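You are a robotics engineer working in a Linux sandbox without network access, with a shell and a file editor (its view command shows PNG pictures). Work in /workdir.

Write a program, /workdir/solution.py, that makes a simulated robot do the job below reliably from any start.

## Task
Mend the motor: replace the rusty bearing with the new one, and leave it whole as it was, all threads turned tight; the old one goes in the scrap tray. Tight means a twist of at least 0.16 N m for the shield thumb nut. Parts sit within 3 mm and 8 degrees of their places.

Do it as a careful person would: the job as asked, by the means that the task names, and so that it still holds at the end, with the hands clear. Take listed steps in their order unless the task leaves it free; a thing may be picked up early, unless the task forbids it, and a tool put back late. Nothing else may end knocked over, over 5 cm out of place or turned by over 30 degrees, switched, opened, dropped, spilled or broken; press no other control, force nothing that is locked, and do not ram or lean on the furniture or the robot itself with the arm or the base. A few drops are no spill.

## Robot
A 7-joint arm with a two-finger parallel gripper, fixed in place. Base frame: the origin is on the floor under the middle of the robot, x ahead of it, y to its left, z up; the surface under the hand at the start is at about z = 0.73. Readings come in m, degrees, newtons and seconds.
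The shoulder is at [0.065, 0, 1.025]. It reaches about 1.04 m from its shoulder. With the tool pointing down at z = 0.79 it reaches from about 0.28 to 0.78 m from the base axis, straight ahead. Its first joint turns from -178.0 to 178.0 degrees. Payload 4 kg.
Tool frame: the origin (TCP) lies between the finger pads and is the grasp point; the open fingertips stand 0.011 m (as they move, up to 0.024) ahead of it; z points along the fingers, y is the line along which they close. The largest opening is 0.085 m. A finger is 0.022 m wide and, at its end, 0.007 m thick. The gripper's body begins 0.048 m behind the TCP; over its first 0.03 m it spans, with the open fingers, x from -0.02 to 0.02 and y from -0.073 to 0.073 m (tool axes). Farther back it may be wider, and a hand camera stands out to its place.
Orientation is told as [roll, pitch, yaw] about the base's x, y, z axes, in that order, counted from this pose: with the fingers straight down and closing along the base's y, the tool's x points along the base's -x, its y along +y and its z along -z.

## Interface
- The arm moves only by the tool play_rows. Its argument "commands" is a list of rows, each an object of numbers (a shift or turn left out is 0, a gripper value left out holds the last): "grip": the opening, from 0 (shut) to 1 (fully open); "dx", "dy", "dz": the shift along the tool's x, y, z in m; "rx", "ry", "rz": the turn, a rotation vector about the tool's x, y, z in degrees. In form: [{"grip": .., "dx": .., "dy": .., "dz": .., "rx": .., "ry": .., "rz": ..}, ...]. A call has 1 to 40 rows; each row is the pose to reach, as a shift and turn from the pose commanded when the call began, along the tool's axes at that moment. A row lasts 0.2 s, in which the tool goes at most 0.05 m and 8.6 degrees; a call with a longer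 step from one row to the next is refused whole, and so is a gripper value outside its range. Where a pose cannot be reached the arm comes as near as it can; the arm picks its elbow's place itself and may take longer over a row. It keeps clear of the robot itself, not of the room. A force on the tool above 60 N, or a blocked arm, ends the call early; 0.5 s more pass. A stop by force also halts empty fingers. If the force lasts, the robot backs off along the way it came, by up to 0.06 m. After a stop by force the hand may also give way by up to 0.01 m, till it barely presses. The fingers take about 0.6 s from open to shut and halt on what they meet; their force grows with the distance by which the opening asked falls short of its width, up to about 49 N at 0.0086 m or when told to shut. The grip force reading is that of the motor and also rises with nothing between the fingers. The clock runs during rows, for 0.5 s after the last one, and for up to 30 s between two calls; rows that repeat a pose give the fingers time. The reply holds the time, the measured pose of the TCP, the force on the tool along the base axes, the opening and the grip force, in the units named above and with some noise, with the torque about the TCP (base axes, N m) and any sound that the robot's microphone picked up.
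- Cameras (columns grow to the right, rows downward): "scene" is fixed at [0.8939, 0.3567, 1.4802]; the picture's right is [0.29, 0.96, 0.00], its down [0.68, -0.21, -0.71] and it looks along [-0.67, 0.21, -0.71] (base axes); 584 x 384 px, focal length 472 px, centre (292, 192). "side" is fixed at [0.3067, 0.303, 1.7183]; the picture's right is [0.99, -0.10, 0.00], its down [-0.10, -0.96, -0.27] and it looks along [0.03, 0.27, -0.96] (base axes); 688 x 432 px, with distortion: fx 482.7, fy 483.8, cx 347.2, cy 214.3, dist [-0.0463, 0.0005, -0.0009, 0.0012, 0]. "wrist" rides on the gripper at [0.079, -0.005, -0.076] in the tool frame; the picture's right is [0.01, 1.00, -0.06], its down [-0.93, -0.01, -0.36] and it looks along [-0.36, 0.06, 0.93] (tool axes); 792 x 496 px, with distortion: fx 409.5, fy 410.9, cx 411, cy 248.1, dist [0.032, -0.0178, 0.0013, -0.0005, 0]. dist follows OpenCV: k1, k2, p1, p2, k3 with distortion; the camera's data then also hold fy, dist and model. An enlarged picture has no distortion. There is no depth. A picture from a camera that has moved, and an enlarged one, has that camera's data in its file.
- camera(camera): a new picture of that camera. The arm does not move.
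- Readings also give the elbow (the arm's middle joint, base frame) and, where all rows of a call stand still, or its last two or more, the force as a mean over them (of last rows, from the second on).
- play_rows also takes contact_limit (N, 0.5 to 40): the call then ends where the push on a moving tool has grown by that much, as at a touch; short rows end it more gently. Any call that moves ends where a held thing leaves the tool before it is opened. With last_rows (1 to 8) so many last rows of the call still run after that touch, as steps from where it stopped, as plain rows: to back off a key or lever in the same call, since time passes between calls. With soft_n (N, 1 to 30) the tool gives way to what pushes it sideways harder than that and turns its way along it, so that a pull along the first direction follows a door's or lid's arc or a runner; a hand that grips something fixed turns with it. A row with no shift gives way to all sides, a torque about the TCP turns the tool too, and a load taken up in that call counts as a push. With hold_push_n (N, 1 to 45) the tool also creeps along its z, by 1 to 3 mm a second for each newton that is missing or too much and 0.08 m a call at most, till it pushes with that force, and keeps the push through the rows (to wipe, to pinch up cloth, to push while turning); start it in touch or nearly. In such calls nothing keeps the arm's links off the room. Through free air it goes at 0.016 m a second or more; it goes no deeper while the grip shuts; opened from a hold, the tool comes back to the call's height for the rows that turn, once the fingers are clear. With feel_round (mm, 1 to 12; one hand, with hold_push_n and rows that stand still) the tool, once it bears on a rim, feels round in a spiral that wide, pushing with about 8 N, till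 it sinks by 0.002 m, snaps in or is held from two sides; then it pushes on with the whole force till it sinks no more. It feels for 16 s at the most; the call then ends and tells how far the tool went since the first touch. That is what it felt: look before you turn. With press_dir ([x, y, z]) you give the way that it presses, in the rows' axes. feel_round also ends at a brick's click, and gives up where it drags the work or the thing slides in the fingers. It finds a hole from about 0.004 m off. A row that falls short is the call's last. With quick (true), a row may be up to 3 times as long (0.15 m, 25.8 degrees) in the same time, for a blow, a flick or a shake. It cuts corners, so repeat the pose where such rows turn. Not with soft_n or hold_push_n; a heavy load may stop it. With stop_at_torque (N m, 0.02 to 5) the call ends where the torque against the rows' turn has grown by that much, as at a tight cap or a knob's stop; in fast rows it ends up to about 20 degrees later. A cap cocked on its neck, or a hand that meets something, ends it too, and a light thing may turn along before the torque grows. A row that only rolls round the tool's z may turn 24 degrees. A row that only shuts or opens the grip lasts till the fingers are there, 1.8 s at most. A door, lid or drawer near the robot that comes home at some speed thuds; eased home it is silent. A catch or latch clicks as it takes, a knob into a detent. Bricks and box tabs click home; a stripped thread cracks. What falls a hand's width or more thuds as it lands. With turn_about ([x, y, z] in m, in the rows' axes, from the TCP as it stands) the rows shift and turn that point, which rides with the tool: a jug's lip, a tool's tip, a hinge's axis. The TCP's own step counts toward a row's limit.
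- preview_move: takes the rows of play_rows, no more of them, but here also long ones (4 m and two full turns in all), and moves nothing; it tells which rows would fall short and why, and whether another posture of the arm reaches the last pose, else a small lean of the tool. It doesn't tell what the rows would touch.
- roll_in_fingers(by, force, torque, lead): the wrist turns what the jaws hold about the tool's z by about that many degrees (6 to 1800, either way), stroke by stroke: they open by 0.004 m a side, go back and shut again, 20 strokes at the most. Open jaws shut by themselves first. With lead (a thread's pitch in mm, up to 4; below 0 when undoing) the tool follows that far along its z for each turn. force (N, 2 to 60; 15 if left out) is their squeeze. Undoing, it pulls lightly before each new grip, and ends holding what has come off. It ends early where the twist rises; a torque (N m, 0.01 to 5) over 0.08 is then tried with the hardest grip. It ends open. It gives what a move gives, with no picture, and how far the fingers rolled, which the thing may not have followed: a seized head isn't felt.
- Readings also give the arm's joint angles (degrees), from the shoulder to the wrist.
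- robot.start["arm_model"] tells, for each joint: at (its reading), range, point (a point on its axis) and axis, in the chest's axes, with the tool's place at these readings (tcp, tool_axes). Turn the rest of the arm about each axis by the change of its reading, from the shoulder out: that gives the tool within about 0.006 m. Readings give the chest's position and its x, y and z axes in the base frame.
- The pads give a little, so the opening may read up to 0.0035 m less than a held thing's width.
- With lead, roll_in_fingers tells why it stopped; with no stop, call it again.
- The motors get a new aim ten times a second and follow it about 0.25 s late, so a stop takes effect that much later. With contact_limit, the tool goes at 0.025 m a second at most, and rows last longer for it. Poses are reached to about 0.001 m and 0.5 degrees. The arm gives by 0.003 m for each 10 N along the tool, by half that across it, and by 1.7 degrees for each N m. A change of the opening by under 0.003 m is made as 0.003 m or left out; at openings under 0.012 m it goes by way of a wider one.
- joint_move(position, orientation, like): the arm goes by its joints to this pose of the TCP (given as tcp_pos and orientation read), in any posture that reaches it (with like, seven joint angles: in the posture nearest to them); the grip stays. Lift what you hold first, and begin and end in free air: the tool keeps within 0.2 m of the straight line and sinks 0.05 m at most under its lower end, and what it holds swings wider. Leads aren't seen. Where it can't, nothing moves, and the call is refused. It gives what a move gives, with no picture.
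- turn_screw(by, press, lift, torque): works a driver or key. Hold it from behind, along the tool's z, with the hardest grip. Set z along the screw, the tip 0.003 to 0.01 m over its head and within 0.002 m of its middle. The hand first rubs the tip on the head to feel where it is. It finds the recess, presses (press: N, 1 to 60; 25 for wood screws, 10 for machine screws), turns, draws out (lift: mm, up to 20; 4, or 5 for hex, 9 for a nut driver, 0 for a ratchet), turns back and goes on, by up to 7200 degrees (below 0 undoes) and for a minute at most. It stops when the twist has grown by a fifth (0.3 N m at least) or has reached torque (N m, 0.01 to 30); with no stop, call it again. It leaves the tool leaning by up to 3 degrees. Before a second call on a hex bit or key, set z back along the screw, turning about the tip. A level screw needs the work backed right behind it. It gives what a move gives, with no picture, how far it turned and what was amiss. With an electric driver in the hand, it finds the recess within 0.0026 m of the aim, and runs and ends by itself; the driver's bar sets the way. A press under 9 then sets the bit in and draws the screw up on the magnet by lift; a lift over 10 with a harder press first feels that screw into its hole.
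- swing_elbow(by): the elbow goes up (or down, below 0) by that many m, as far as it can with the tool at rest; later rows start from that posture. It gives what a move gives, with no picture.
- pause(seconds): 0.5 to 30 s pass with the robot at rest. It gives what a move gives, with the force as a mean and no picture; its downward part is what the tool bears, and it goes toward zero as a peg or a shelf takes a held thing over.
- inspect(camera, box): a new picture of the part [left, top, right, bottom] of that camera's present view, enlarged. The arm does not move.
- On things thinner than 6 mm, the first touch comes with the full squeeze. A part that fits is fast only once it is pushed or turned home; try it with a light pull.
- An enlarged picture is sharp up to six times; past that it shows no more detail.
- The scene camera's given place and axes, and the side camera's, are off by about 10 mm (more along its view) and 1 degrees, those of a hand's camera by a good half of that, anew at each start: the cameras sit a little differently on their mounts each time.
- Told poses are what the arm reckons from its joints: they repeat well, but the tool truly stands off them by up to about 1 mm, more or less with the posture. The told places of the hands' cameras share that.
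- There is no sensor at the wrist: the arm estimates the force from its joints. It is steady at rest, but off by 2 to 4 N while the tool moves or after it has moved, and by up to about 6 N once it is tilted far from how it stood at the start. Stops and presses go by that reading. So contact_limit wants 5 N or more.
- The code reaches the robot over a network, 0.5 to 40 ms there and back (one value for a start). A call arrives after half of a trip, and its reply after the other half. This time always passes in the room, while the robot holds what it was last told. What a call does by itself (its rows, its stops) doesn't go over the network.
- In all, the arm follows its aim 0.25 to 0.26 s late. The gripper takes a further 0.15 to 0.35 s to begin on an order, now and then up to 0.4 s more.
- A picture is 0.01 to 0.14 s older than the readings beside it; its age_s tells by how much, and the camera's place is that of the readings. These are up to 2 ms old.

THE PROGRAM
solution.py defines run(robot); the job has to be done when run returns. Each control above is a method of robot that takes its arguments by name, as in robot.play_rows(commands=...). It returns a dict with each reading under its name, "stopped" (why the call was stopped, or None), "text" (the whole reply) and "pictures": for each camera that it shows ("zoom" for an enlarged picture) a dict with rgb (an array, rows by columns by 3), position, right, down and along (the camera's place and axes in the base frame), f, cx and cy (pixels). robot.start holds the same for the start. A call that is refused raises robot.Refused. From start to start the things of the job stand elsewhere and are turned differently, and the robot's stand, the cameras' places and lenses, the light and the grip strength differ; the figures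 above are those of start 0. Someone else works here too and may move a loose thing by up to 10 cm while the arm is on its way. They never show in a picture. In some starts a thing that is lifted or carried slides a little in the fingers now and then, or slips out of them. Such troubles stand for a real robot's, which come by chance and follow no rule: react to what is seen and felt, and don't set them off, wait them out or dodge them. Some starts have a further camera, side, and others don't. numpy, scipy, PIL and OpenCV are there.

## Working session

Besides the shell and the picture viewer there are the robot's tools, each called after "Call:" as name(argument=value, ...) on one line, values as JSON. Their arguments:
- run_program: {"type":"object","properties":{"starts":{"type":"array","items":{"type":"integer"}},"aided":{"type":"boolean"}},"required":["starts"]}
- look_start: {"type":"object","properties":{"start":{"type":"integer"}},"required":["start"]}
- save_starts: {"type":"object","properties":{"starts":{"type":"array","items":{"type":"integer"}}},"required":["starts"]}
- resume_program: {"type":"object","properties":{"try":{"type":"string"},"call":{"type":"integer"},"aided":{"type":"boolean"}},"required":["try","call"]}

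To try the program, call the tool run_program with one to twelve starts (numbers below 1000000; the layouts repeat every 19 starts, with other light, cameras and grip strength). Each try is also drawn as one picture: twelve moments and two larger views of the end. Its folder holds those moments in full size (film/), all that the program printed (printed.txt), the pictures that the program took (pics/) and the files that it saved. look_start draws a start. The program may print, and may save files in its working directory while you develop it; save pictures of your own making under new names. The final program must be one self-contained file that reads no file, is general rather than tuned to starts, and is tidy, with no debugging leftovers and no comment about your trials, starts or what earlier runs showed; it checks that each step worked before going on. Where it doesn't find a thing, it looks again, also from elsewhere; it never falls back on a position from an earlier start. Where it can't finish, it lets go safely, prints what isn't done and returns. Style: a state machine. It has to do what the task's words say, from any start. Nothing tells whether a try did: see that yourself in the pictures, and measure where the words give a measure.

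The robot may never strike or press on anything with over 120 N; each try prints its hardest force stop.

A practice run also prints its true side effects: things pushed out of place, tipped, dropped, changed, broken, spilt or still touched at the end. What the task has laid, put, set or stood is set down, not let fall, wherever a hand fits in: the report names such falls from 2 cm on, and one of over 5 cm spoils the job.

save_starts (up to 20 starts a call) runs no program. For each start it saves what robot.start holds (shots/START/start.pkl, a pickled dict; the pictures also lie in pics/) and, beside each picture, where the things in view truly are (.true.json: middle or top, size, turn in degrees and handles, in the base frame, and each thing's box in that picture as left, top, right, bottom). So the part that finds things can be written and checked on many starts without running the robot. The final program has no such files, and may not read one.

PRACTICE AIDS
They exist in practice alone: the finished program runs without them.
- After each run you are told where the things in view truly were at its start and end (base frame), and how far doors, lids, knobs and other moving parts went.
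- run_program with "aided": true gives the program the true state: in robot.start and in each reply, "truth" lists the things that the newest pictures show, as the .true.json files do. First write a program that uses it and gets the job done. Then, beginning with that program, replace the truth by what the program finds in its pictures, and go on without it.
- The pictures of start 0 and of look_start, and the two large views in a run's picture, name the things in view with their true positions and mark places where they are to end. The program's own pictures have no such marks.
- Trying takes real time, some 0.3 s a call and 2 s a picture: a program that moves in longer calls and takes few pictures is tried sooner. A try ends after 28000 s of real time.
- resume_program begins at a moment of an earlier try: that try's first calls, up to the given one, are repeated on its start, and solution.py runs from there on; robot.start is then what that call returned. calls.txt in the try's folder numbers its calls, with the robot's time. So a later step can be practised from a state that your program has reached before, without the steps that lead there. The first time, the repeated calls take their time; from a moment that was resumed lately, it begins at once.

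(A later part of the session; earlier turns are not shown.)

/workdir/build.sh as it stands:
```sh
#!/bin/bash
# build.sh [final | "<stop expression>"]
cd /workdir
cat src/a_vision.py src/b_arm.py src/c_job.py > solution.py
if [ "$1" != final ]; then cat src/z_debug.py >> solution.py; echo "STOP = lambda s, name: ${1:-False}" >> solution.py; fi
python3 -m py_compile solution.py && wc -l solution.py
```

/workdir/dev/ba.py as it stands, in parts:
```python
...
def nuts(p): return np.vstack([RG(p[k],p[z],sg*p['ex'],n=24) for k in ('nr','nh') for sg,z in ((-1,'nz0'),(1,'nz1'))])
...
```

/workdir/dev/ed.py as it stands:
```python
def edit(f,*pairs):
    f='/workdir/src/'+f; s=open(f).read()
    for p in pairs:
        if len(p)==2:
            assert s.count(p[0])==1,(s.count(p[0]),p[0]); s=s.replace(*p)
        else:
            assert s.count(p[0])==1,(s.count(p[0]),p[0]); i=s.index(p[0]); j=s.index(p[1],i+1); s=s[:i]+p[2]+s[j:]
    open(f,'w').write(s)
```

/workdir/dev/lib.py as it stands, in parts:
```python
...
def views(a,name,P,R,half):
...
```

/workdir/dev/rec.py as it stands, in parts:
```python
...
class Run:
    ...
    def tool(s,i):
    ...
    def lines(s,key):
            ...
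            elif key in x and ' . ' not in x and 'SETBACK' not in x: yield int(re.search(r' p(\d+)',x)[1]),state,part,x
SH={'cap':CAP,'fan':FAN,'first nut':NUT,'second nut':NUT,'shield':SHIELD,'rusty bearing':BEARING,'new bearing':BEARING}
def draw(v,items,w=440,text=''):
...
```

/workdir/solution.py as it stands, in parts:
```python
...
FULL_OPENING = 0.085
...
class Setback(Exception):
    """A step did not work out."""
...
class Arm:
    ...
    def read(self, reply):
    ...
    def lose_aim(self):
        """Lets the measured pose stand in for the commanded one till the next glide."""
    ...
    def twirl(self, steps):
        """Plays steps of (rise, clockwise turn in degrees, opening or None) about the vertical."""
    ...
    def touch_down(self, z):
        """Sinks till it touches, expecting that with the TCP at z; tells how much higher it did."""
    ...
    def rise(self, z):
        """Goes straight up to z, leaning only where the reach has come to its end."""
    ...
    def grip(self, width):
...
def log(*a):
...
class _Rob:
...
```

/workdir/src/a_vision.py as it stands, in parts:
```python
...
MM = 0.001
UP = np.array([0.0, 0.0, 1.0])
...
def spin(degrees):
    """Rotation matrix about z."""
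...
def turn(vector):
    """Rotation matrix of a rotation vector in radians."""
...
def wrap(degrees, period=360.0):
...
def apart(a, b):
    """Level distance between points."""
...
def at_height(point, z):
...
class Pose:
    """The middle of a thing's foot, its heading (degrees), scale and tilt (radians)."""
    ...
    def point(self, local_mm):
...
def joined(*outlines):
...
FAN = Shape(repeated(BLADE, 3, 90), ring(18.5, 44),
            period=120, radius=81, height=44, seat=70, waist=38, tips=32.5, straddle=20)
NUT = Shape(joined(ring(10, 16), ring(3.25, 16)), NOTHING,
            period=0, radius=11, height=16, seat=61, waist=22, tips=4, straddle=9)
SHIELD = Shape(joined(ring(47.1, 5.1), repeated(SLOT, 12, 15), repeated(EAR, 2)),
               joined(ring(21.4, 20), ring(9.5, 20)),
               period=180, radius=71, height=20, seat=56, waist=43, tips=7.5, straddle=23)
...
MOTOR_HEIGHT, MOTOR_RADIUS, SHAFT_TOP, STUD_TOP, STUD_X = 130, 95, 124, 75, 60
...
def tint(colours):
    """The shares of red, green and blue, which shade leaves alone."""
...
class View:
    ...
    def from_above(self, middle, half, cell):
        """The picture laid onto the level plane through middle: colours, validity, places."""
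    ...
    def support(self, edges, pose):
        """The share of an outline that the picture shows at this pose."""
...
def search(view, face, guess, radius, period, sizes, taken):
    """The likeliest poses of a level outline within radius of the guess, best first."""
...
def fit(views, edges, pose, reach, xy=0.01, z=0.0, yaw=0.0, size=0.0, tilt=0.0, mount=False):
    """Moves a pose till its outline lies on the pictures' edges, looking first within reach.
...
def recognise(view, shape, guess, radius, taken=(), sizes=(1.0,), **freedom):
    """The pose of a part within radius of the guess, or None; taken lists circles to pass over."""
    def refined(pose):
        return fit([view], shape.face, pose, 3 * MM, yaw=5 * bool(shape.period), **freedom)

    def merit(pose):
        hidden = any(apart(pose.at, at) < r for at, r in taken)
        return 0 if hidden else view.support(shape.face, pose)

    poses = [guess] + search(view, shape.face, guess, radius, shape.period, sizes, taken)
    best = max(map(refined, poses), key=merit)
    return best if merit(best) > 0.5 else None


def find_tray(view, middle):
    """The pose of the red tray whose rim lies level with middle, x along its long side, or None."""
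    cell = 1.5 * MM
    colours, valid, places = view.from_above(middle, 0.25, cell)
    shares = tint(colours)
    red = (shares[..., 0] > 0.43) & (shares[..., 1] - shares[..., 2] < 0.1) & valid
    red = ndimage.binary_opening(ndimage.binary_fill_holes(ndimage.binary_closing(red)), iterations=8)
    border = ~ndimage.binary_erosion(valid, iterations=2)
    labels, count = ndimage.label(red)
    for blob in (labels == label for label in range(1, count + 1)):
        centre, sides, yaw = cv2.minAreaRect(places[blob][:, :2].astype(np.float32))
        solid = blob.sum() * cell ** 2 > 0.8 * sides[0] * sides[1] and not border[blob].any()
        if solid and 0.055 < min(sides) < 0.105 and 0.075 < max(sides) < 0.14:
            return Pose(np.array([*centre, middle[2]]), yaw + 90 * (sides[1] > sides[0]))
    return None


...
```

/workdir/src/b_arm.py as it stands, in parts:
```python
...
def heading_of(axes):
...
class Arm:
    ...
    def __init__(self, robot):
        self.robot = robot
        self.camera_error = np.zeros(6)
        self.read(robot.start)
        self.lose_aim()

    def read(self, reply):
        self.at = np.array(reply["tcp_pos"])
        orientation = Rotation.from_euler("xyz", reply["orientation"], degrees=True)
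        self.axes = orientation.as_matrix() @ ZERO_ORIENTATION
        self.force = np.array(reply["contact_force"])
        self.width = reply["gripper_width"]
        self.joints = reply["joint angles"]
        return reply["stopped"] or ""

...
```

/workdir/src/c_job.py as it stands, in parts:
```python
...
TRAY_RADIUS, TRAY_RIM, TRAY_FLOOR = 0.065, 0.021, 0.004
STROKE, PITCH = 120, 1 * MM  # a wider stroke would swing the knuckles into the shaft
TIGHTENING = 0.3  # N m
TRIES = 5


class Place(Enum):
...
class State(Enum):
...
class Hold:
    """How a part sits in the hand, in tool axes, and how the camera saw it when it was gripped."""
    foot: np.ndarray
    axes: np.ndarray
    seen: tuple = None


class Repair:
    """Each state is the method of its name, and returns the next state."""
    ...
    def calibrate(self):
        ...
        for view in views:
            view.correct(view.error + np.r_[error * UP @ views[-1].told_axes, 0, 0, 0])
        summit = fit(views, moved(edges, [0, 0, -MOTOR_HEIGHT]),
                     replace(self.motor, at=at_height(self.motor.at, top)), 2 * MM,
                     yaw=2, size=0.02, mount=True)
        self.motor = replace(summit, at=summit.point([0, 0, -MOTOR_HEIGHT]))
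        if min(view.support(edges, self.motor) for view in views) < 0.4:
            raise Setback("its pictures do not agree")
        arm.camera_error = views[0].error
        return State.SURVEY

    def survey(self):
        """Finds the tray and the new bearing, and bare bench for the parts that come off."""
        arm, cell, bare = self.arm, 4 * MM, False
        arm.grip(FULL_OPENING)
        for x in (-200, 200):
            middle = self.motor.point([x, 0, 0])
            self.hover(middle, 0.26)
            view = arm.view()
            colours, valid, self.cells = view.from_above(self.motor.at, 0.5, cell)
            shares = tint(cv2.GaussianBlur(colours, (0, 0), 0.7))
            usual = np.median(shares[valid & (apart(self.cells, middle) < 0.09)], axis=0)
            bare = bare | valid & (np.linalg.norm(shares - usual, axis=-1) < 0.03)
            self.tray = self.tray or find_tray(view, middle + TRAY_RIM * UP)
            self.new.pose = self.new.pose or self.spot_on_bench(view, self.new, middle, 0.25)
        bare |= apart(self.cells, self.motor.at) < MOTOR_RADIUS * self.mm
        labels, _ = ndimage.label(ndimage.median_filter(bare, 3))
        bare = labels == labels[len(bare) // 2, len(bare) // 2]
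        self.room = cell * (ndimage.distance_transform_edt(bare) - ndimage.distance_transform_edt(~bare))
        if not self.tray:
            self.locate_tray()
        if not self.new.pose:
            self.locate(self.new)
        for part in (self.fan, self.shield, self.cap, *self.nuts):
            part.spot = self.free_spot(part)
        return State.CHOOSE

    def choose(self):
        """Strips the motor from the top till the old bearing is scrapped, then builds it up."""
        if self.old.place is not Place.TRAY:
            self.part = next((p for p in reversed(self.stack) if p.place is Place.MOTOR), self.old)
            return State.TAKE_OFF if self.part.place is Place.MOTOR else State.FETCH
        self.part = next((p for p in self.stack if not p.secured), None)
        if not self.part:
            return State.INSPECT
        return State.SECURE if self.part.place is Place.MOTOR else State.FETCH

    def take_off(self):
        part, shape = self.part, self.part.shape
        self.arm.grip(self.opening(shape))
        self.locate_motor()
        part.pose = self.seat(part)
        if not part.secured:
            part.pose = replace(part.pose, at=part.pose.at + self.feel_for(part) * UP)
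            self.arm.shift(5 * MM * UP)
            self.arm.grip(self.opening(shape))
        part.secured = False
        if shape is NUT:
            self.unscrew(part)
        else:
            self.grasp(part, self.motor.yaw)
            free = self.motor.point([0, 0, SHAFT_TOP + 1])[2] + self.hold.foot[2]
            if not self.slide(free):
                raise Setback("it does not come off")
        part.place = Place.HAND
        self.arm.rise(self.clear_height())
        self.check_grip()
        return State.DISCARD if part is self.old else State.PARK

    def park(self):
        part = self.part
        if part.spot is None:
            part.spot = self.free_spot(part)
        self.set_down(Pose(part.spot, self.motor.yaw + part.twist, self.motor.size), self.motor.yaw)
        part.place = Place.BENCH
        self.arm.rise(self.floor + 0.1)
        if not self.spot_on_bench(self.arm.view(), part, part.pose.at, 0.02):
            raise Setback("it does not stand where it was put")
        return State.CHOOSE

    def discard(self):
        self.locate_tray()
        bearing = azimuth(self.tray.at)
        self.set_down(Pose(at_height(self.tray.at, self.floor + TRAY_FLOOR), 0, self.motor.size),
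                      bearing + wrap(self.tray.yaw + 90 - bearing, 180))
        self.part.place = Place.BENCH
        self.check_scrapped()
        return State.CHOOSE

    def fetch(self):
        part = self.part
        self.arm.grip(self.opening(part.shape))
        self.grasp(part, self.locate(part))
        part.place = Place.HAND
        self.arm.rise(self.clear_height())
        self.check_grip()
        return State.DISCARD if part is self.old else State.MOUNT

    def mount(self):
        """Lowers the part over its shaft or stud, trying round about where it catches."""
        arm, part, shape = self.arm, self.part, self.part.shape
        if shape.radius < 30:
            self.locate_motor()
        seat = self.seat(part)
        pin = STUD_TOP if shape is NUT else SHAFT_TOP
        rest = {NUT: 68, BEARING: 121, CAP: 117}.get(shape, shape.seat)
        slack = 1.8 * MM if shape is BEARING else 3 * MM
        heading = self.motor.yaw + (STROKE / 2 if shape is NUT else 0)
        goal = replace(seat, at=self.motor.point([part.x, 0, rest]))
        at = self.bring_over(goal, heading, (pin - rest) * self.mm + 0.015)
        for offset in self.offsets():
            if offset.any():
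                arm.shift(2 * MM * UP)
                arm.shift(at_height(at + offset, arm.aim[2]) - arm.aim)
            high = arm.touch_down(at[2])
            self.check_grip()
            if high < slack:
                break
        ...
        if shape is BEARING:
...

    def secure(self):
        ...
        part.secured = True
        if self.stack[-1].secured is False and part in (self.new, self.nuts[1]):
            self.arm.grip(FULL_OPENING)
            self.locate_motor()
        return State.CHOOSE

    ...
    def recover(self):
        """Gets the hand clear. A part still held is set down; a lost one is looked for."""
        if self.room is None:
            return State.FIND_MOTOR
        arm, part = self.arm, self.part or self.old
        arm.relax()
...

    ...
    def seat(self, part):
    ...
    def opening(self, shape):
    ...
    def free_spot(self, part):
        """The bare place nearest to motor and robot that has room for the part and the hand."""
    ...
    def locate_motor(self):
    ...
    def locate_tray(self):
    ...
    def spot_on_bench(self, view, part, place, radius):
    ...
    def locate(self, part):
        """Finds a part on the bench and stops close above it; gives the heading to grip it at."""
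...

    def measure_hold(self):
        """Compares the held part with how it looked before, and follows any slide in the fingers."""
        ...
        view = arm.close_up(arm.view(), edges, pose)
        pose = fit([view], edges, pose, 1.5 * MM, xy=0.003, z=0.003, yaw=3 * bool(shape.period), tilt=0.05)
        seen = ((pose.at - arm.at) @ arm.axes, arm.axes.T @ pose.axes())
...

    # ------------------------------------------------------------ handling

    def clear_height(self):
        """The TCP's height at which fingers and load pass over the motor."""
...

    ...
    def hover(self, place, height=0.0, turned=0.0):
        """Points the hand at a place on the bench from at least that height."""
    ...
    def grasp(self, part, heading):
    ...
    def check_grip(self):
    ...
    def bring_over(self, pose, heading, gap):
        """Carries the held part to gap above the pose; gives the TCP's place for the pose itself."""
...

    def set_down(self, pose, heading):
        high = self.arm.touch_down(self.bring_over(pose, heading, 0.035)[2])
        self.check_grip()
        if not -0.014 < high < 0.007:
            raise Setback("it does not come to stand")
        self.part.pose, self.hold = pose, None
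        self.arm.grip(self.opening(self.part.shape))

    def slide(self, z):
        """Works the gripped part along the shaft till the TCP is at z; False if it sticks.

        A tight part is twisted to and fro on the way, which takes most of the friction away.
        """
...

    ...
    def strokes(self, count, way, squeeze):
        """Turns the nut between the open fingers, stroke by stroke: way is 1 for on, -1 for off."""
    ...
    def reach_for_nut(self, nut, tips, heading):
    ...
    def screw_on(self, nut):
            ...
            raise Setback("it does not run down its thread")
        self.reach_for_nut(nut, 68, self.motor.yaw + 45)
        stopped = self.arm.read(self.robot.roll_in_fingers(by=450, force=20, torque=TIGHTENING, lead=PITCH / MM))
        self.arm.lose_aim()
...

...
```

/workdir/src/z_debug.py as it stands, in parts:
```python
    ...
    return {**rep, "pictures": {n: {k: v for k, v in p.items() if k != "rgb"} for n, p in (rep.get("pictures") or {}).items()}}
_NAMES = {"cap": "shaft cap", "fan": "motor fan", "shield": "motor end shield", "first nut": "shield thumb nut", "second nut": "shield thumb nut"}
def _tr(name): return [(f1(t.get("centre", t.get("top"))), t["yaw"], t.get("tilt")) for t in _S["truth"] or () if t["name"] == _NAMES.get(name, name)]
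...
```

View /tmp/m.png

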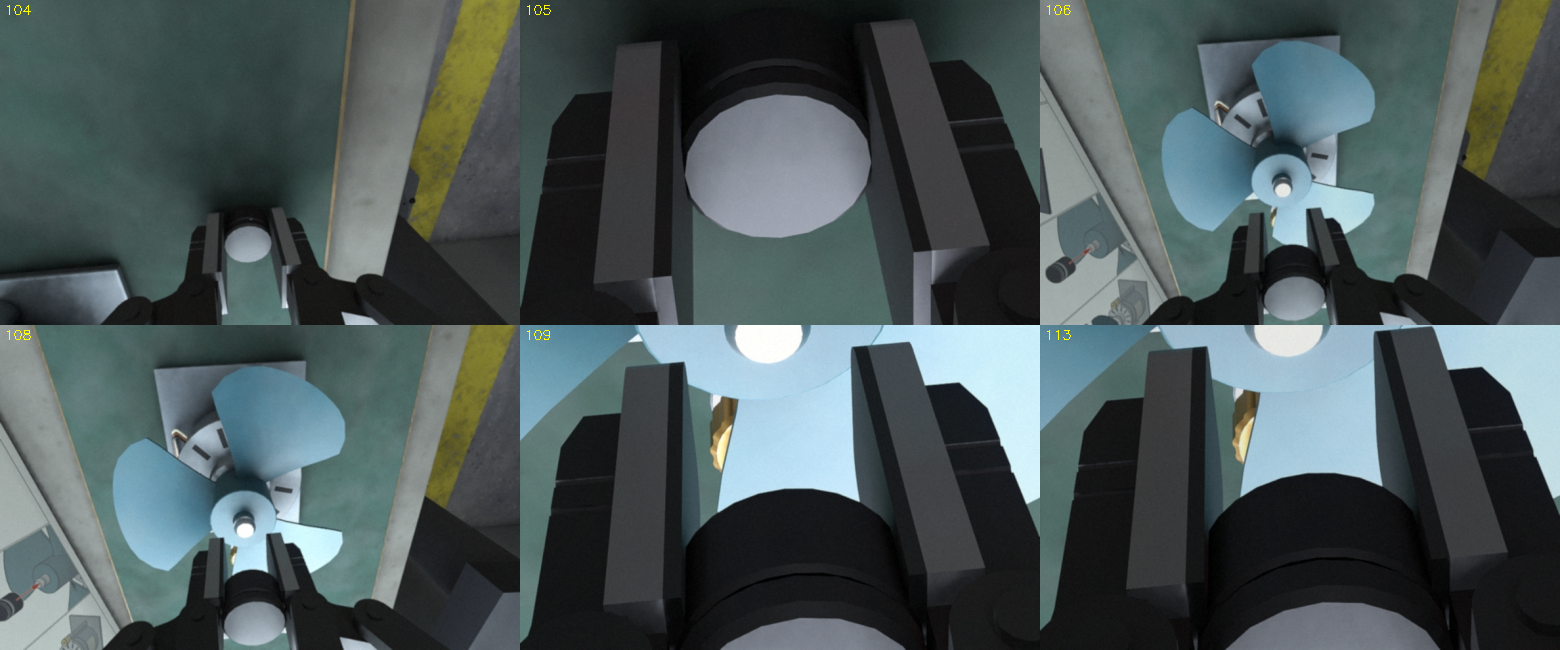

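```bash
cd /workdir/dev && cat > inhand.py <<'EOF'
# true in-hand offsets: prints those that changed since the grasp
from rec import *
N={"cap": "shaft cap", "fan": "motor fan", "shield": "motor end shield", "first nut": "shield thumb nut", "second nut": "shield thumb nut"}
for name in sys.argv[1:]:
    r=Run(name); first=None
    for p,state,part,x in r.lines('measure_hold'):
        at,ax=r.tool(p); T=eval(x[x.index('['):])
        if not T: print(name,p,state,part,'no truth'); continue
        c,yaw,tilt=min(((np.array(eval(t[0]))/1000,t[1],t[2]) for t in T),key=lambda t:np.linalg.norm(t[0]-at))
        loc=(c-at)@ax*1000; rel=wrap(yaw-heading_of(ax))
        if state in('take_off','fetch') and first is not None and key==(state,part) and 0: pass
        if state in('take_off','fetch'): first=(loc,rel); key=(state,part); continue
        d=loc-first[0]
        if np.abs(d).max()>1.6 or abs(wrap(rel-first[1]))>2.5 or 'SLID' in x: print(name,p,state,part,'moved',d.round(1),'yaw',round(wrap(rel-first[1])),'tilt',tilt,'SLID' in x)
EOF
python3 inhand.py 017_start{1,2,3,6,29,9} 014_start4
```

```text
017_start1 23 park cap moved [-1.  -0.3  4.8] yaw 2 tilt 0 True
017_start1 25 park cap moved [-0.7 -0.6  4.1] yaw 2 tilt 0 False
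017_start1 50 park shield moved [-0.4  0.  -0.1] yaw 0 tilt 1 True
017_start2 24 park cap moved [ 0.1 -0.5 -0.5] yaw -6 tilt 0 False
017_start2 56 discard rusty bearing moved [ 0.1 -0.6  1.9] yaw -1 tilt 0 True
017_start2 58 discard rusty bearing moved [ 0.1 -0.7  1.8] yaw -1 tilt 0 False
017_start2 84 mount first nut moved [ 0.1 -0.4  1.9] yaw 2 tilt 0 True
017_start2 86 mount first nut moved [ 0.3 -0.4  1.8] yaw 2 tilt 0 False
017_start2 97 mount second nut moved [ 0.1 -0.6  0. ] yaw -4 tilt 0 False
017_start6 55 discard rusty bearing moved [-0.6 -1.2 -0.3] yaw 6 tilt 14 False
017_start6 81 mount first nut moved [ 0.2  0.4 -0.1] yaw 8 tilt 0 False
017_start6 109 mount cap moved [  2.5   0.  -28.8] yaw 2 tilt 3 True
017_start6 111 mount cap moved [  1.8  -0.  -29.4] yaw 2 tilt 3 True
017_start6 113 mount cap moved [  1.9   0.3 -29. ] yaw 2 tilt 3 False
017_start29 55 discard rusty bearing moved [1.1 0.7 0. ] yaw 5 tilt 2 True
017_start29 57 discard rusty bearing moved [1.2 0.2 0.1] yaw 5 tilt 2 True
017_start29 59 discard rusty bearing moved [ 1.4  0.9 -0.2] yaw 5 tilt 2 True
017_start29 105 mount fan moved [ 0.1 -0.3 -1. ] yaw 3 tilt 2 True
017_start29 106 mount fan moved [-0.3 -0.3 -1.2] yaw 3 tilt 0 False
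017_start9 51 discard rusty bearing moved [-1.7  0.7 -0.2] yaw 0 tilt 0 False
```

```bash
cd /workdir/dev && cat > t_hold.py <<'EOF'
from rec import *
from multiprocessing import Pool
def one(name):
    r=Run(name); out=[]
    for p,state,part,x in r.lines('measure_hold'):
        at,ax=r.tool(p); sh=SH[part]; edges=joined(sh.face,sh.detail); v=r.view(p)
        if state in('take_off','fetch'): foot=np.array(eval(x.split('foot ')[1].split()[0]))/1000; A=ax.T@spin(heading_of(ax)); out.append(f'\n {part[:6]:6}' if state=='take_off' else f' |{part[:3]}')
        axes=ax@A; tilt=np.cross(UP,axes[:,2]); lev=turn(-tilt)@axes
        pose=Pose(at+ax@foot,heading_of(lev),r.motor.size,tuple(tilt[:2]))
        q=fit([v],edges,pose,2.5*MM,xy=.003,z=.003,yaw=3*bool(sh.period),tilt=.1)
        d=((q.at-at)@ax-foot)*1000; t=(ax.T@q.axes())[:2,2]*57.3
        s=v.support(edges,q)
        out.append(f'{s:.2f}'+(f'({d[0]:.1f},{d[2]:.1f};{t[0]:.0f},{t[1]:.0f})' if np.abs(d).max()>1.2 or np.abs(t).max()>1.5 else ''))
    return name+' '.join(out).replace('\n',' ;')
with Pool(4) as P: print('\n'.join(P.map(one,sys.argv[1:])))
EOF
nproc; python3 t_hold.py 017_start{1,2,3,6,29,9}; cat > t_tray.py <<'EOF'
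from rec import *
for name in sys.argv[1:]:
    r=Run(name)
    for p,state,part,x in r.lines('locate_tray'):
        view=r.view(p); middle=r.pose(x).at; cell=1.5*MM
        colours, valid, places = view.from_above(middle, 0.25, cell); shares = tint(colours)
        red = (shares[..., 0] > 0.43) & (shares[..., 1] - shares[..., 2] < 0.1) & valid
        red = ndimage.binary_opening(ndimage.binary_fill_holes(ndimage.binary_closing(red)), iterations=8)
        labels, count = ndimage.label(red); o=[]
        for blob in (labels == l for l in range(1, count + 1)):
            centre, sides, yaw = cv2.minAreaRect(places[blob][:, :2].astype(np.float32))
            o.append((np.round(sorted(sides),3).tolist(), round(blob.sum()*cell**2/sides[0]/sides[1],2),np.median(shares[blob],0).round(2).astype(float).round(2).tolist()))
        print(name,p,str(o).replace('np.float64',''))
EOF
python3 t_tray.py 017_start{2,6,29,9}
```

```text
2
017_start1 ; cap    0.97 1.00(-0.1,4.4;-1,-0) 1.00(-0.2,4.6;-1,0)  ; fan    0.75 0.76  ; second 0.92 1.00  ; first  0.97 1.00  ; shield 0.65 0.74 0.74 0.73 0.73(0.0,0.0;-2,-2) 0.73(-0.1,0.2;-2,-2) 0.73(-0.0,0.3;-2,-2)
017_start2 ; cap    0.97 1.00  ; fan    0.76 0.77  ; second 0.97 1.00  ; first  0.97 1.00  ; shield 0.62 0.70  ; rusty  0.69 0.94(-0.8,1.5;1,-0) 0.91(-0.5,1.3;0,-0)  |new 1.00 1.00  |shi 0.70 0.67  |fir 1.00 0.98(-0.0,2.2;-0,-0) 0.98(0.3,2.6;0,-0)  |sec 1.00 0.97  |fan 0.76 0.73  |cap 1.00 1.00
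017_start3 ; cap    1.00 1.00  ; fan    0.78 0.76  ; second 0.98(0.4,1.6;-0,-0) 0.98(0.1,1.4;-0,-0)  ; first  0.97(0.5,1.4;-0,-0) 1.00(0.7,1.7;-0,-0)  ; shield 0.61 0.69  ; rusty  0.70 0.91  |new 1.00 0.96  |shi 0.68 0.68  |fir 1.00 0.98  |sec 1.00 0.97  |fan 0.78 0.73  |cap 1.00 1.00
017_start6 ; cap    0.97 1.00  ; fan    0.77 0.78  ; second 0.95 1.00  ; first  0.98 1.00  ; shield 0.63 0.72  ; rusty  0.68 0.95  |new 1.00 1.00  |shi 0.72 0.69  |fir 1.00 0.98  |sec 1.00 0.97  |fan 0.75 0.70  |cap 1.00 0.30(-2.5,0.1;-3,-1) 0.17(0.8,0.9;1,0) 0.25(-2.4,0.0;-0,-1)
017_start29 ; cap    1.00 0.97  ; fan    0.77 0.78  ; second 0.97 1.00  ; first  0.98(1.0,1.8;-0,0) 0.98(1.2,2.1;-0,0)  ; shield 0.63 0.71  ; rusty  0.71 0.90 0.93(-0.4,1.3;1,1) 0.89  |new 1.00 1.00  |shi 0.71 0.71  |fir 1.00 0.98  |sec 1.00 0.92  |fan 0.75 0.73(0.7,-1.4;-2,0) 0.73(0.8,-1.4;-2,0)  |cap 1.00 1.00
017_start9 ; cap    0.97 0.97  ; fan    0.70 0.73  ; second 1.00 1.00  ; first  0.98 1.00  ; shield 0.62 0.64  ; rusty  0.73 0.91
017_start2 18 [([0.085, 0.094], (0.96), [0.54, 0.25, 0.21])]
017_start2 54 [([0.085, 0.094], (0.96), [0.54, 0.25, 0.21]), ([0.094, 0.101], (0.81), [0.47, 0.3, 0.23])]
017_start2 59 [([0.085, 0.094], (0.96), [0.54, 0.25, 0.21])]
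017_start2 116 [([0.085, 0.095], (0.96), [0.54, 0.25, 0.21])]
017_start6 17 [([0.076, 0.105], (0.96), [0.51, 0.25, 0.23])]
017_start6 53 [([0.076, 0.105], (0.96), [0.51, 0.26, 0.24])]
017_start6 56 [([0.076, 0.105], (0.96), [0.49, 0.26, 0.24])]
017_start6 114 [([0.076, 0.105], (0.96), [0.49, 0.26, 0.24])]
017_start29 53 [([0.082, 0.112], (0.94), [0.55, 0.23, 0.21]), ([0.08, 0.085], (0.83), [0.48, 0.29, 0.23])]
017_start29 60 [([0.082, 0.112], (0.95), [0.55, 0.23, 0.21])]
017_start29 116 [([0.082, 0.112], (0.93), [0.56, 0.23, 0.21])]
017_start9 49 [([0.098, 0.111], (0.81), [0.45, 0.3, 0.25]), ([0.076, 0.105], (0.95), [0.55, 0.22, 0.22])]
017_start9 53 [([0.076, 0.106], (0.95), [0.57, 0.22, 0.22]), ([0.024, 0.024], (1.05), [0.45, 0.3, 0.25])]
```

```bash
cd /workdir && python3 - <<'EOF'
import sys; sys.path.insert(0,'dev')
from ed import edit
edit('a_vision.py',
("""    poses = [guess] + search(view, shape.face, guess, radius, shape.period, sizes, taken)
    best = max(map(refined, poses), key=merit)
""","""    best = refined(guess)
    if merit(best) < 0.75:
        poses = search(view, shape.face, guess, radius, shape.period, sizes, taken)
        best = max(best, *map(refined, poses), key=merit)
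"""),
("""    for blob in (labels == label for label in range(1, count + 1)):
""","""    trays = []
    for blob in (labels == label for label in range(1, count + 1)):
"""),
("> 0.8 * sides[0]","> 0.88 * sides[0]"),
("""            return Pose(np.array([*centre, middle[2]]), yaw + 90 * (sides[1] > sides[0]))
    return None
""","""            trays.append(Pose(np.array([*centre, middle[2]]), yaw + 90 * (sides[1] > sides[0])))
    return min(trays, key=lambda tray: apart(tray.at, middle), default=None)
"""))
edit('c_job.py',
("    seen: tuple = None\n","    seen: tuple = None\n    true: bool = True  # it has not slid far enough to want a new grip\n"),
("""        arm.camera_error = views[0].error
        return State.SURVEY
""","""        arm.camera_error = views[0].error
        return State.CHOOSE
"""),
("    def survey(self):","    def take_off(self):",'''    def survey(self):
        """Sees where the loose things stand now, and finds bare bench for the parts still to come off."""
        arm, cell, bare = self.arm, 4 * MM, False
        arm.grip(FULL_OPENING)
        for x in (-200, 200):
            middle = self.motor.point([x, 0, 0])
            self.hover(middle, 0.26)
            view = arm.view()
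            colours, valid, self.cells = view.from_above(self.motor.at, 0.5, cell)
            shares = tint(cv2.GaussianBlur(colours, (0, 0), 0.7))
            usual = np.median(shares[valid & (apart(self.cells, middle) < 0.16)], axis=0)
            bare = bare | valid & (np.linalg.norm(shares - usual, axis=-1) < 0.03)
            self.tray = find_tray(view, middle + TRAY_RIM * UP) or self.tray
            for part in (p for p in self.stack if p.place is Place.BENCH):
                place, radius = (part.pose.at, 0.12) if part.pose else (middle, 0.25)
                if apart(place, middle) < 0.25:
                    part.pose = self.spot_on_bench(view, part, place, radius) or part.pose
        if self.room is None:
            bare |= apart(self.cells, self.motor.at) < MOTOR_RADIUS * self.mm
            labels, _ = ndimage.label(ndimage.median_filter(bare, 3))
            bare = labels == labels[len(bare) // 2, len(bare) // 2]
            self.room = cell * (ndimage.distance_transform_edt(bare) - ndimage.distance_transform_edt(~bare))
        if not self.tray:
            self.locate_tray()
        if not self.new.pose:
            self.locate(self.new)
        waiting = [p for p in (self.fan, self.shield, self.cap, *self.nuts) if p.place is Place.MOTOR]
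        for part in waiting:
            part.spot = None
        for part in waiting:
            part.spot = self.free_spot(part)
        return State.TAKE_OFF

    def choose(self):
        """Strips the motor from the top till the old bearing is scrapped, then builds it up."""
        if self.old.place is not Place.TRAY:
            self.part = next((p for p in reversed(self.stack) if p.place is Place.MOTOR), self.old)
            if self.part is not self.old:
                return State.SURVEY
            return State.TAKE_OFF if self.part.place is Place.MOTOR else State.FETCH
        self.part = next((p for p in self.stack if not p.secured), None)
        if not self.part:
            return State.INSPECT
        return State.SECURE if self.part.place is Place.MOTOR else State.FETCH

'''),
("""        self.set_down(Pose(part.spot, self.motor.yaw + part.twist, self.motor.size), self.motor.yaw)
        part.place = Place.BENCH
""","""        if not self.set_down(Pose(part.spot, self.motor.yaw + part.twist, self.motor.size), self.motor.yaw):
            self.room = np.minimum(self.room, apart(self.cells, part.spot) - 0.03)
            part.spot = None
            raise Setback("it does not come to stand")
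"""),
("""        self.set_down(Pose(at_height(self.tray.at, self.floor + TRAY_FLOOR), 0, self.motor.size),
                      bearing + wrap(self.tray.yaw + 90 - bearing, 180))
        self.part.place = Place.BENCH
""","""        if not self.set_down(Pose(at_height(self.tray.at, self.floor + TRAY_FLOOR), 0, self.motor.size),
                             bearing + wrap(self.tray.yaw + 90 - bearing, 180)):
            raise Setback("it does not come to lie in the tray")
"""),
("""        self.arm.grip(self.opening(part.shape))
        self.grasp(part, self.locate(part))
""","""        self.arm.grip(self.opening(part.shape))
        if part.shape in WIDE:
            self.locate_motor()
        self.grasp(part, self.locate(part))
"""),
("        if shape.radius < 30:\n","        if shape not in WIDE:\n"),
("TRIES = 5\n","TRIES = 5\nWIDE = (SHIELD, FAN)  # in the hand, these hide the motor from the camera\n"),
("""        at = self.bring_over(goal, heading, (pin - rest) * self.mm + 0.015)
""","""        at = self.bring_over(goal, heading, (pin - rest) * self.mm + 0.015)
        if not self.hold.true:
            raise Setback("it has slid in the fingers")
"""),
("""        if self.stack[-1].secured is False and part in (self.new, self.nuts[1]):
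            self.arm.grip(FULL_OPENING)
            self.locate_motor()
""",""),
("        if self.room is None:\n            return State.FIND_MOTOR\n","        if not self.arm.camera_error.any():\n            return State.FIND_MOTOR\n"),
("        pose = fit([view], edges, pose, 1.5 * MM, xy=0.003","    # ------------------------------------------------------------ handling",
"""        pose = fit([view], edges, pose, 2.5 * MM, xy=0.003, z=0.003, yaw=3 * bool(shape.period), tilt=0.1)
        seen = self.last_seen = ((pose.at - arm.at) @ arm.axes, arm.axes.T @ pose.axes())
        if view.support(edges, pose) < 0.5:
            hold.true = False
            return False
        hold.seen = hold.seen or seen
        shift, tipped = seen[0] - hold.seen[0], seen[1] @ hold.seen[1].T
        slide = max(np.linalg.norm(shift), 0.04 * Rotation.from_matrix(tipped).magnitude())
        if slide > MM:
            self.hold = Hold(hold.foot + shift, tipped @ hold.axes, seen, hold.true and slide < 4 * MM)
        return slide > MM

"""),
("    def set_down(self, pose, heading):","    def slide(self, z):",'''    def set_down(self, pose, heading):
        """Lowers the held part till it stands, and lets go; False if it meets something else."""
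        high = self.arm.touch_down(self.bring_over(pose, heading, 0.06)[2])
        self.check_grip()
        if not -0.014 < high < (0.007 if self.hold.true else 0.015):
            return False
        self.part.pose, self.part.place, self.hold = pose, Place.BENCH, None
        self.arm.grip(self.opening(self.part.shape))
        return True

'''))
EOF
./build.sh && cat >> solution.py <<'EOF'
def run(robot):
    J = Repair(_Rob(robot)); arm = J.arm; R = J.robot
    st = State.FIND_MOTOR
    while J.fan.place is not Place.BENCH: st = getattr(J, st.name.lower())()
    arm.grip(J.opening(NUT)); J.locate_motor()
    def yaw(nut):
        R.camera(camera="wrist"); at = J.seat(nut).at
        return min((t for t in _S["truth"] if t["name"] == "shield thumb nut"), key=lambda t: apart(np.array(t["centre"]), at))["yaw"]
    def tz(): return R.pause(seconds=0.5)["wrist_torque"][2]
    def curve(nut, way, n, step, tag):
        J.part = nut
        J.reach_for_nut(nut, 68, J.motor.yaw)
        out = [f"{tag} y0 {yaw(nut)} air"]
        for i in range(3): arm.twirl([(0, way * step, None)]); out.append(f"{tz():.2f}")
        arm.grip(0); out.append(f"grip {R.pause(seconds=.5)['grip_force']} {tz():.2f}@{yaw(nut):.0f}")
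        for i in range(n): arm.twirl([(0, way * step, None)]); out.append(f"{tz():.2f}@{yaw(nut):.0f}")
        arm.grip(J.opening(NUT)); out.append(f"open {tz():.2f}@{yaw(nut):.0f}")
        log("EXP", *out)
    nut = J.nuts[1]
    curve(nut, -1, 12, 4, "orig")
    J.reach_for_nut(nut, 71, J.motor.yaw + STROKE / 2)
    ys = []
    for i in range(3): J.strokes(1, 1, NUT.waist * J.mm - 5 * MM); ys.append(yaw(nut))
    log("EXP light", ys)
    J.reach_for_nut(nut, 68, J.motor.yaw + 45)
    rep = R.roll_in_fingers(by=450, force=20, torque=0.3, lead=1); arm.read(rep); arm.lose_aim()
    curve(nut, -1, 12, 4, "mine")
    curve(nut, 1, 16, 6, "tighten")
    for tq in (0.45, 0.7, 2):
        J.reach_for_nut(nut, 68, J.motor.yaw + 45)
        rep = R.roll_in_fingers(by=180, force=20, torque=tq, lead=1); arm.read(rep); arm.lose_aim()
        log("EXP roll", tq, yaw(nut), rep["stopped"], rep.get("heard"), rep.get("fingers rolled"))
    arm.rise(J.clear_height())
    pickle.dump(_REC, open("rec.pkl", "wb"))
EOF
for s in 1 2 3 6 29 9; do grep -A8 'take_off cap' runs/017_start$s/log.txt >/dev/null; awk '/ w 2[0-9]\./{for(i=1;i<=NF;i++) if($i=="w" && $(i+2)>30){print FILENAME,$(i+2); exit}}' runs/017_start$s/log.txt; done
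```

```text
1303 solution.py
runs/017_start1/log.txt 38.8
runs/017_start2/log.txt 41.1
runs/017_start3/log.txt 72.1
runs/017_start6/log.txt 42.9
runs/017_start29/log.txt 92.6
runs/017_start9/log.txt 51.2
```

Call:
run_program(starts=[1,2,3], aided=true)

```text
start 1: the program crashed; ended at 287 s after 318 calls; force stops 0; side effects: the hand isn't clear of motor nut1; picture: runs/018_start1/film.png
truly, at the start (base frame, m): new bearing middle [0.235, 0.486, 0.745], turned 57.0 degrees; motor end shield middle [0.083, 0.636, 0.819], turned 15.0 degrees; motor fan middle [0.082, 0.643, 0.846], turned 15.0 degrees; shield thumb nut middle [0.024, 0.621, 0.824], turned -38.0 degrees; shield thumb nut middle [0.143, 0.652, 0.822], turned 15.0 degrees; shaft cap middle [0.083, 0.636, 0.876], turned 15.0 degrees; motor scrap top [0.368, 0.616, 0.755], turned 15.0 degrees
truly, at the end (base frame, m): new bearing middle [0.235, 0.486, 0.745], turned 57.0 degrees; motor end shield middle [0.085, 0.636, 0.819], turned 12.0 degrees; motor fan middle [-0.071, 0.503, 0.774], turned 13.0 degrees; shield thumb nut middle [0.025, 0.623, 0.824], turned -41.0 degrees; shield thumb nut middle [0.145, 0.649, 0.822], turned -13.0 degrees; shaft cap middle [0.219, 0.561, 0.759], turned 16.0 degrees; rusty bearing middle [0.085, 0.636, 0.818], turned 12.0 degrees; motor scrap top [0.368, 0.616, 0.755], turned 15.0 degrees; fan motor middle [0.085, 0.636, 0.815], turned 12.0 degrees; motor job board middle [0.086, 0.627, 0.746], turned 15.0 degrees; scrap tray middle [0.368, 0.616, 0.762], turned 15.0 degrees; motor leaflet middle [0.111, 0.932, 0.873], turned 21.0 degrees
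Traceback (most recent call last):
  File "solution.py", line 1333, in run
    J.reach_for_nut(nut, 68, J.motor.yaw + 45)
    ~~~~~~~~~~~~~~~^^^^^^^^^^^^^^^^^^^^^^^^^^^
  File "solution.py", line 1201, in reach_for_nut
    self.travel(at + 0.025 * UP, hand_axes(at, heading))
    ~~~~~~~~~~~^^^^^^^^^^^^^^^^^^^^^^^^^^^^^^^^^^^^^^^^^
  File "solution.py", line 1068, in travel
    arm.glide(at, axes)
    ~~~~~~~~~^^^^^^^^^^
  File "solution.py", line 466, in glide
    self.play(steps[begin:begin + size])
    ~~~~~~~~~^^^^^^^^^^^^^^^^^^^^^^^^^^^
  File "solution.py", line 449, in play
    raise Setback(stopped or "the move left the arm's reach")
<run_path>.Setback: the move left the arm's reach

start 2: the program ran to its end; ended at 371 s after 341 calls; force stops 0; side effects: none; picture: runs/018_start2/film.png
truly, at the start (base frame, m): new bearing middle [0.584, 0.349, 0.745], turned -8.0 degrees; motor end shield middle [0.451, 0.468, 0.807], turned -8.0 degrees; motor fan middle [0.452, 0.475, 0.833], turned -8.0 degrees; shield thumb nut middle [0.391, 0.477, 0.811], turned -35.0 degrees; shield thumb nut middle [0.511, 0.46, 0.81], turned -8.0 degrees; shaft cap middle [0.451, 0.468, 0.863], turned -8.0 degrees; motor scrap top [0.699, 0.332, 0.744], turned -8.0 degrees; fan motor middle [0.451, 0.468, 0.803], turned -8.0 degrees; blue shirt middle [0.0, 0.718, 0.776], its own corners (two of the hem, then the upper outer ends) [[0.095, 0.713, 0.736], [-0.013, 0.701, 0.734], [0.098, 0.834, 0.744], [0.06, 0.649, 0.733]], the middle of its top edge [-0.104, 0.766, 0.737], 12% lying open; motor job board middle [0.45, 0.459, 0.734], turned -8.0 degrees
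truly, at the end (base frame, m): new bearing middle [0.584, 0.349, 0.745], turned -8.0 degrees; motor end shield middle [0.454, 0.468, 0.807], turned -9.0 degrees; motor fan middle [0.264, 0.392, 0.762], turned -8.0 degrees; shield thumb nut middle [0.394, 0.477, 0.811], turned -36.0 degrees; shield thumb nut middle [0.514, 0.459, 0.81], turned -41.0 degrees; shaft cap middle [0.531, 0.328, 0.747], turned -13.0 degrees; rusty bearing middle [0.454, 0.468, 0.806], turned -9.0 degrees; motor scrap top [0.699, 0.332, 0.744], turned -8.0 degrees; fan motor middle [0.454, 0.468, 0.803], turned -9.0 degrees; motor job board middle [0.449, 0.459, 0.734], turned -8.0 degrees; scrap tray middle [0.699, 0.332, 0.751], turned -8.0 degrees; motor leaflet middle [0.425, 0.763, 0.861], turned -13.0 degrees

start 3: the program ran to its end; ended at 333 s after 336 calls; force stops 0; side effects: none; picture: runs/018_start3/film.png
truly, at the start (base frame, m): new bearing middle [0.532, 0.345, 0.755], turned -3.0 degrees; motor end shield middle [0.378, 0.449, 0.818], turned -3.0 degrees; motor fan middle [0.378, 0.456, 0.845], turned -3.0 degrees; shield thumb nut middle [0.439, 0.446, 0.821], turned -3.0 degrees; shaft cap middle [0.378, 0.449, 0.876], turned -3.0 degrees; motor scrap top [0.657, 0.346, 0.754], turned -177.0 degrees; fan motor middle [0.378, 0.449, 0.814], turned -3.0 degrees; motor job board middle [0.377, 0.439, 0.744], turned -3.0 degrees
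truly, at the end (base frame, m): new bearing middle [0.531, 0.345, 0.755], turned -3.0 degrees; motor end shield middle [0.379, 0.448, 0.818], turned -3.0 degrees; motor fan middle [0.194, 0.36, 0.773], turned -3.0 degrees; shield thumb nut middle [0.317, 0.452, 0.822], turned 143.0 degrees; shield thumb nut middle [0.441, 0.445, 0.821], turned -55.0 degrees; shaft cap middle [0.473, 0.321, 0.758], turned -3.0 degrees; rusty bearing middle [0.379, 0.448, 0.817], turned -3.0 degrees; motor scrap top [0.657, 0.345, 0.754], turned -177.0 degrees; fan motor middle [0.379, 0.448, 0.814], turned -3.0 degrees; motor job board middle [0.377, 0.439, 0.744], turned -3.0 degrees; scrap tray middle [0.657, 0.345, 0.761], turned -177.0 degrees; motor leaflet middle [0.364, 0.716, 0.871], turned -1.0 degrees
```

```bash
cd /workdir && for s in 1 2 3; do grep -E 'EXP|roll ' runs/018_start$s/log.txt | cut -c18-330; echo; done; tail -12 runs/018_start1/log.txt | cut -c1-170
```

```text
EXP orig y0 13.0 air 0.04 -0.04 0.13 grip 39.2 0.18@12 0.07@16 0.06@20 0.08@24 0.01@28 0.07@32 -0.03@36 -0.11@40 0.16@44 0.07@48 0.10@52 0.07@56 0.19@60 open 0.18@60
EXP light [-2.0, -3.0, -3.0]
  before roll [('23.0,622.0,824.0', -40.0, 0), ('143.0,649.0,822.0', -3.0, 0)]
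  after roll [('24.0,622.0,824.0', -40.0, 0), ('143.0,649.0,822.0', -4.0, 0)] the twist at the wrist rose to the torque asked for 2.0
EXP mine y0 -4.0 air 0.06 -0.08 -0.01 grip 38.7 0.06@-4 -0.23@0 0.10@4 -0.04@8 0.05@12 0.00@16 0.07@20 0.02@24 -0.01@28 0.02@32 -0.07@36 0.04@40 0.05@44 open 0.16@44
EXP tighten y0 44.0 air -0.01 -0.03 0.03 grip 38.7 0.01@44 -0.06@38 0.02@32 -0.04@26 -0.08@20 0.00@13 0.05@7 0.15@2 0.21@-4 0.36@-9 0.26@-12 0.18@-12 0.11@-12 0.11@-12 0.27@-12 0.48@-12 0.09@-13 open 0.00@-13

EXP orig y0 -8.0 air 0.08 0.12 0.13 grip 40.4 0.09@-8 0.07@-4 0.02@0 0.02@4 -0.01@8 0.05@12 0.07@16 0.15@19 0.16@23 0.17@28 0.14@31 0.15@36 0.05@39 open 0.04@39
EXP light [-25.0, -25.0, -25.0]
  before roll [('391.0,477.0,811.0', -35.0, 0), ('512.0,460.0,810.0', -25.0, 0)]
  after roll [('392.0,477.0,811.0', -35.0, 0), ('512.0,460.0,810.0', -34.0, 0)] the twist at the wrist rose to the torque asked for 21.0
EXP mine y0 -34.0 air 0.07 0.13 0.19 grip 40.6 0.16@-34 -0.03@-34 -0.05@-34 -0.11@-32 0.08@-28 -0.07@-24 -0.09@-20 -0.03@-16 -0.06@-12 -0.02@-8 0.02@-4 -0.04@0 -0.01@4 open 0.03@5
EXP tighten y0 5.0 air 0.17 0.13 0.02 grip 41.0 -0.02@5 0.00@-2 0.24@-8 0.27@-13 0.26@-19 0.25@-24 0.16@-24 0.31@-24 0.41@-28 0.34@-31 0.51@-35 0.29@-35 0.21@-36 0.29@-36 0.28@-36 0.35@-36 0.40@-37 open 0.18@-37
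  before roll [('393.0,477.0,811.0', -35.0, 0), ('513.0,459.0,810.0', -37.0, 0)]
  after roll [('394.0,477.0,811.0', -35.0, 0), ('514.0,459.0,810.0', -39.0, 0)] None 180.0
EXP roll 0.45 -39.0 None None 180.0
  before roll [('394.0,477.0,811.0', -35.0, 0), ('514.0,459.0,810.0', -39.0, 0)]
  after roll [('394.0,477.0,811.0', -35.0, 0), ('514.0,459.0,810.0', -40.0, 0)] None 180.0
EXP roll 0.7 -40.0 None None 180.0
  before roll [('394.0,477.0,811.0', -35.0, 0), ('514.0,459.0,810.0', -40.0, 0)]
  after roll [('394.0,477.0,811.0', -36.0, 0), ('514.0,459.0,810.0', -41.0, 0)] None 180.0
EXP roll 2 -41.0 None None 180.0

EXP orig y0 -3.0 air 0.15 -0.04 0.15 grip 73.2 -0.04@-3 0.08@1 0.15@5 0.16@9 0.07@13 0.15@17 -0.01@21 -0.03@25 -0.04@29 0.01@33 -0.06@37 0.08@41 0.02@45 open 0.04@45
EXP light [-34.0, -34.0, -35.0]
  before roll [('316.0,452.0,822.0', 143.0, 0), ('439.0,446.0,821.0', -35.0, 0)]
  after roll [('316.0,452.0,822.0', 143.0, 0), ('440.0,446.0,821.0', -39.0, 0)] the twist at the wrist rose to the torque asked for 1.0
EXP mine y0 -39.0 air 0.12 0.11 0.03 grip 72.8 -0.10@-39 0.12@-35 -0.26@-31 0.21@-27 -0.29@-23 -0.08@-19 0.16@-15 0.24@-10 0.29@-6 0.14@-2 0.04@2 0.11@6 0.18@10 open 0.17@10
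EXP tighten y0 10.0 air 0.09 0.08 0.12 grip 72.9 0.14@10 0.08@4 0.08@-2 0.12@-8 0.05@-14 0.15@-20 0.39@-25 0.35@-30 0.27@-32 0.26@-33 0.41@-35 0.38@-40 0.18@-44 0.42@-49 0.28@-51 0.58@-51 0.57@-52 open 0.01@-52
  before roll [('317.0,451.0,822.0', 143.0, 0), ('440.0,445.0,821.0', -52.0, 0)]
  after roll [('317.0,451.0,822.0', 143.0, 0), ('440.0,445.0,821.0', -51.0, 0)] the twist at the wrist rose to the torque asked for 0.0
EXP roll 0.45 -51.0 the twist at the wrist rose to the torque asked for None 0.0
  before roll [('317.0,451.0,822.0', 143.0, 0), ('440.0,445.0,821.0', -51.0, 0)]
  after roll [('317.0,451.0,822.0', 143.0, 0), ('441.0,445.0,821.0', -51.0, 0)] the twist at the wrist rose to the torque asked for 12.0
EXP roll 0.7 -51.0 the twist at the wrist rose to the torque asked for None 12.0
  before roll [('317.0,451.0,822.0', 143.0, 0), ('441.0,445.0,821.0', -51.0, 0)]
  after roll [('317.0,452.0,822.0', 143.0, 0), ('441.0,445.0,821.0', -55.0, 0)] None 180.0
EXP roll 2 -55.0 None None 180.0

 304  277.2 p85      . play_ 1 144.8,649.0,845.1 o -0.2,-0.3,91.4 F 3.0,1.7,-0.4 w 21.8 39.0 j3 15   
 305  278.2 p85      . pause 0 144.8,649.0,845.1 o -0.2,-0.2,91.1 F 3.2,1.5,-0.4 w 21.8 38.9 j3 15   
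 307  279.0 p86      . play_ 1 144.8,648.8,845.1 o -0.2,0.2,85.2 F 2.9,0.3,-1.4 w 22.2 39.0 j3 16   
 308  280.0 p86      . pause 0 144.9,648.8,845.1 o -0.1,0.2,85.0 F 2.8,0.3,-1.9 w 22.2 39.0 j3 16   
 310  280.7 p87      . play_ 1 144.8,649.0,845.1 o -0.2,0.1,79.0 F 2.7,0.8,0.3 w 22.2 38.7 j3 20   
 311  281.7 p87      . pause 0 144.8,649.0,845.1 o -0.2,0.1,78.8 F 2.5,0.9,1.1 w 22.2 38.8 j3 20   
 313  282.8 p88      . play_ 1 142.6,648.7,845.0 o -0.2,0.1,78.8 F 0.1,0.9,-0.9 w 34.3 0.1 j3 20   
 314  283.8 p88      . pause 0 142.6,648.7,845.0 o -0.2,0.1,78.8 F 0.1,0.9,-0.8 w 34.3 0.0 j3 20   
 315  283.8 p89  EXP tighten y0 44.0 air -0.01 -0.03 0.03 grip 38.7 0.01@44 -0.06@38 0.02@32 -0.04@26 -0.08@20 0.00@13 0.05@7 0.15@2 0.21@-4 0.36@-9 0.26@-12 0.18@-12 0.1
 316  284.5 p89      . play_ 1 142.4,649.0,869.9 o -0.2,0.1,78.8 F -1.0,1.1,-2.8 w 34.3 0.1 j3 20   
 317  285.2 p89      . play_ 1 142.3,649.1,869.9 o -0.2,0.1,78.8 F -1.1,1.0,-2.1 w 34.3 0.0 j3 20   
 318  287.1 p89      . play_ 9 142.6,648.8,869.6 o 0.0,0.0,58.3 F 0.3,2.0,-0.6 w 34.3 0.1 j3 99   
```

```bash
cd /workdir && python3 - <<'EOF'
import sys; sys.path.insert(0,'dev')
from ed import edit
edit('b_arm.py',
("        self.camera_error = np.zeros(6)\n","        self.camera_error, self.strength = np.zeros(6), 0.0\n"),
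("""        self.joints = reply["joint angles"]
""","""        self.strength = max(self.strength, reply["grip_force"])
        self.joints = reply["joint angles"]
"""))
edit('c_job.py',
("TIGHTENING = 0.3  # N m\n","TIGHTENING = 0.25  # N m\nFIRM_GRIP = 60.0  # N; the pads slip on a nut well above that twist, and before its thread strips\n"),
("""        self.reach_for_nut(nut, 68, self.motor.yaw + 45)
""","""        self.reach_for_nut(nut, 69, self.motor.yaw + STROKE / 2)
        self.strokes(2, 1, max(0, NUT.waist * self.mm - 8.6 * MM * FIRM_GRIP / self.arm.strength))
"""))
EOF
./build.sh
```

```text
1306 solution.py
```

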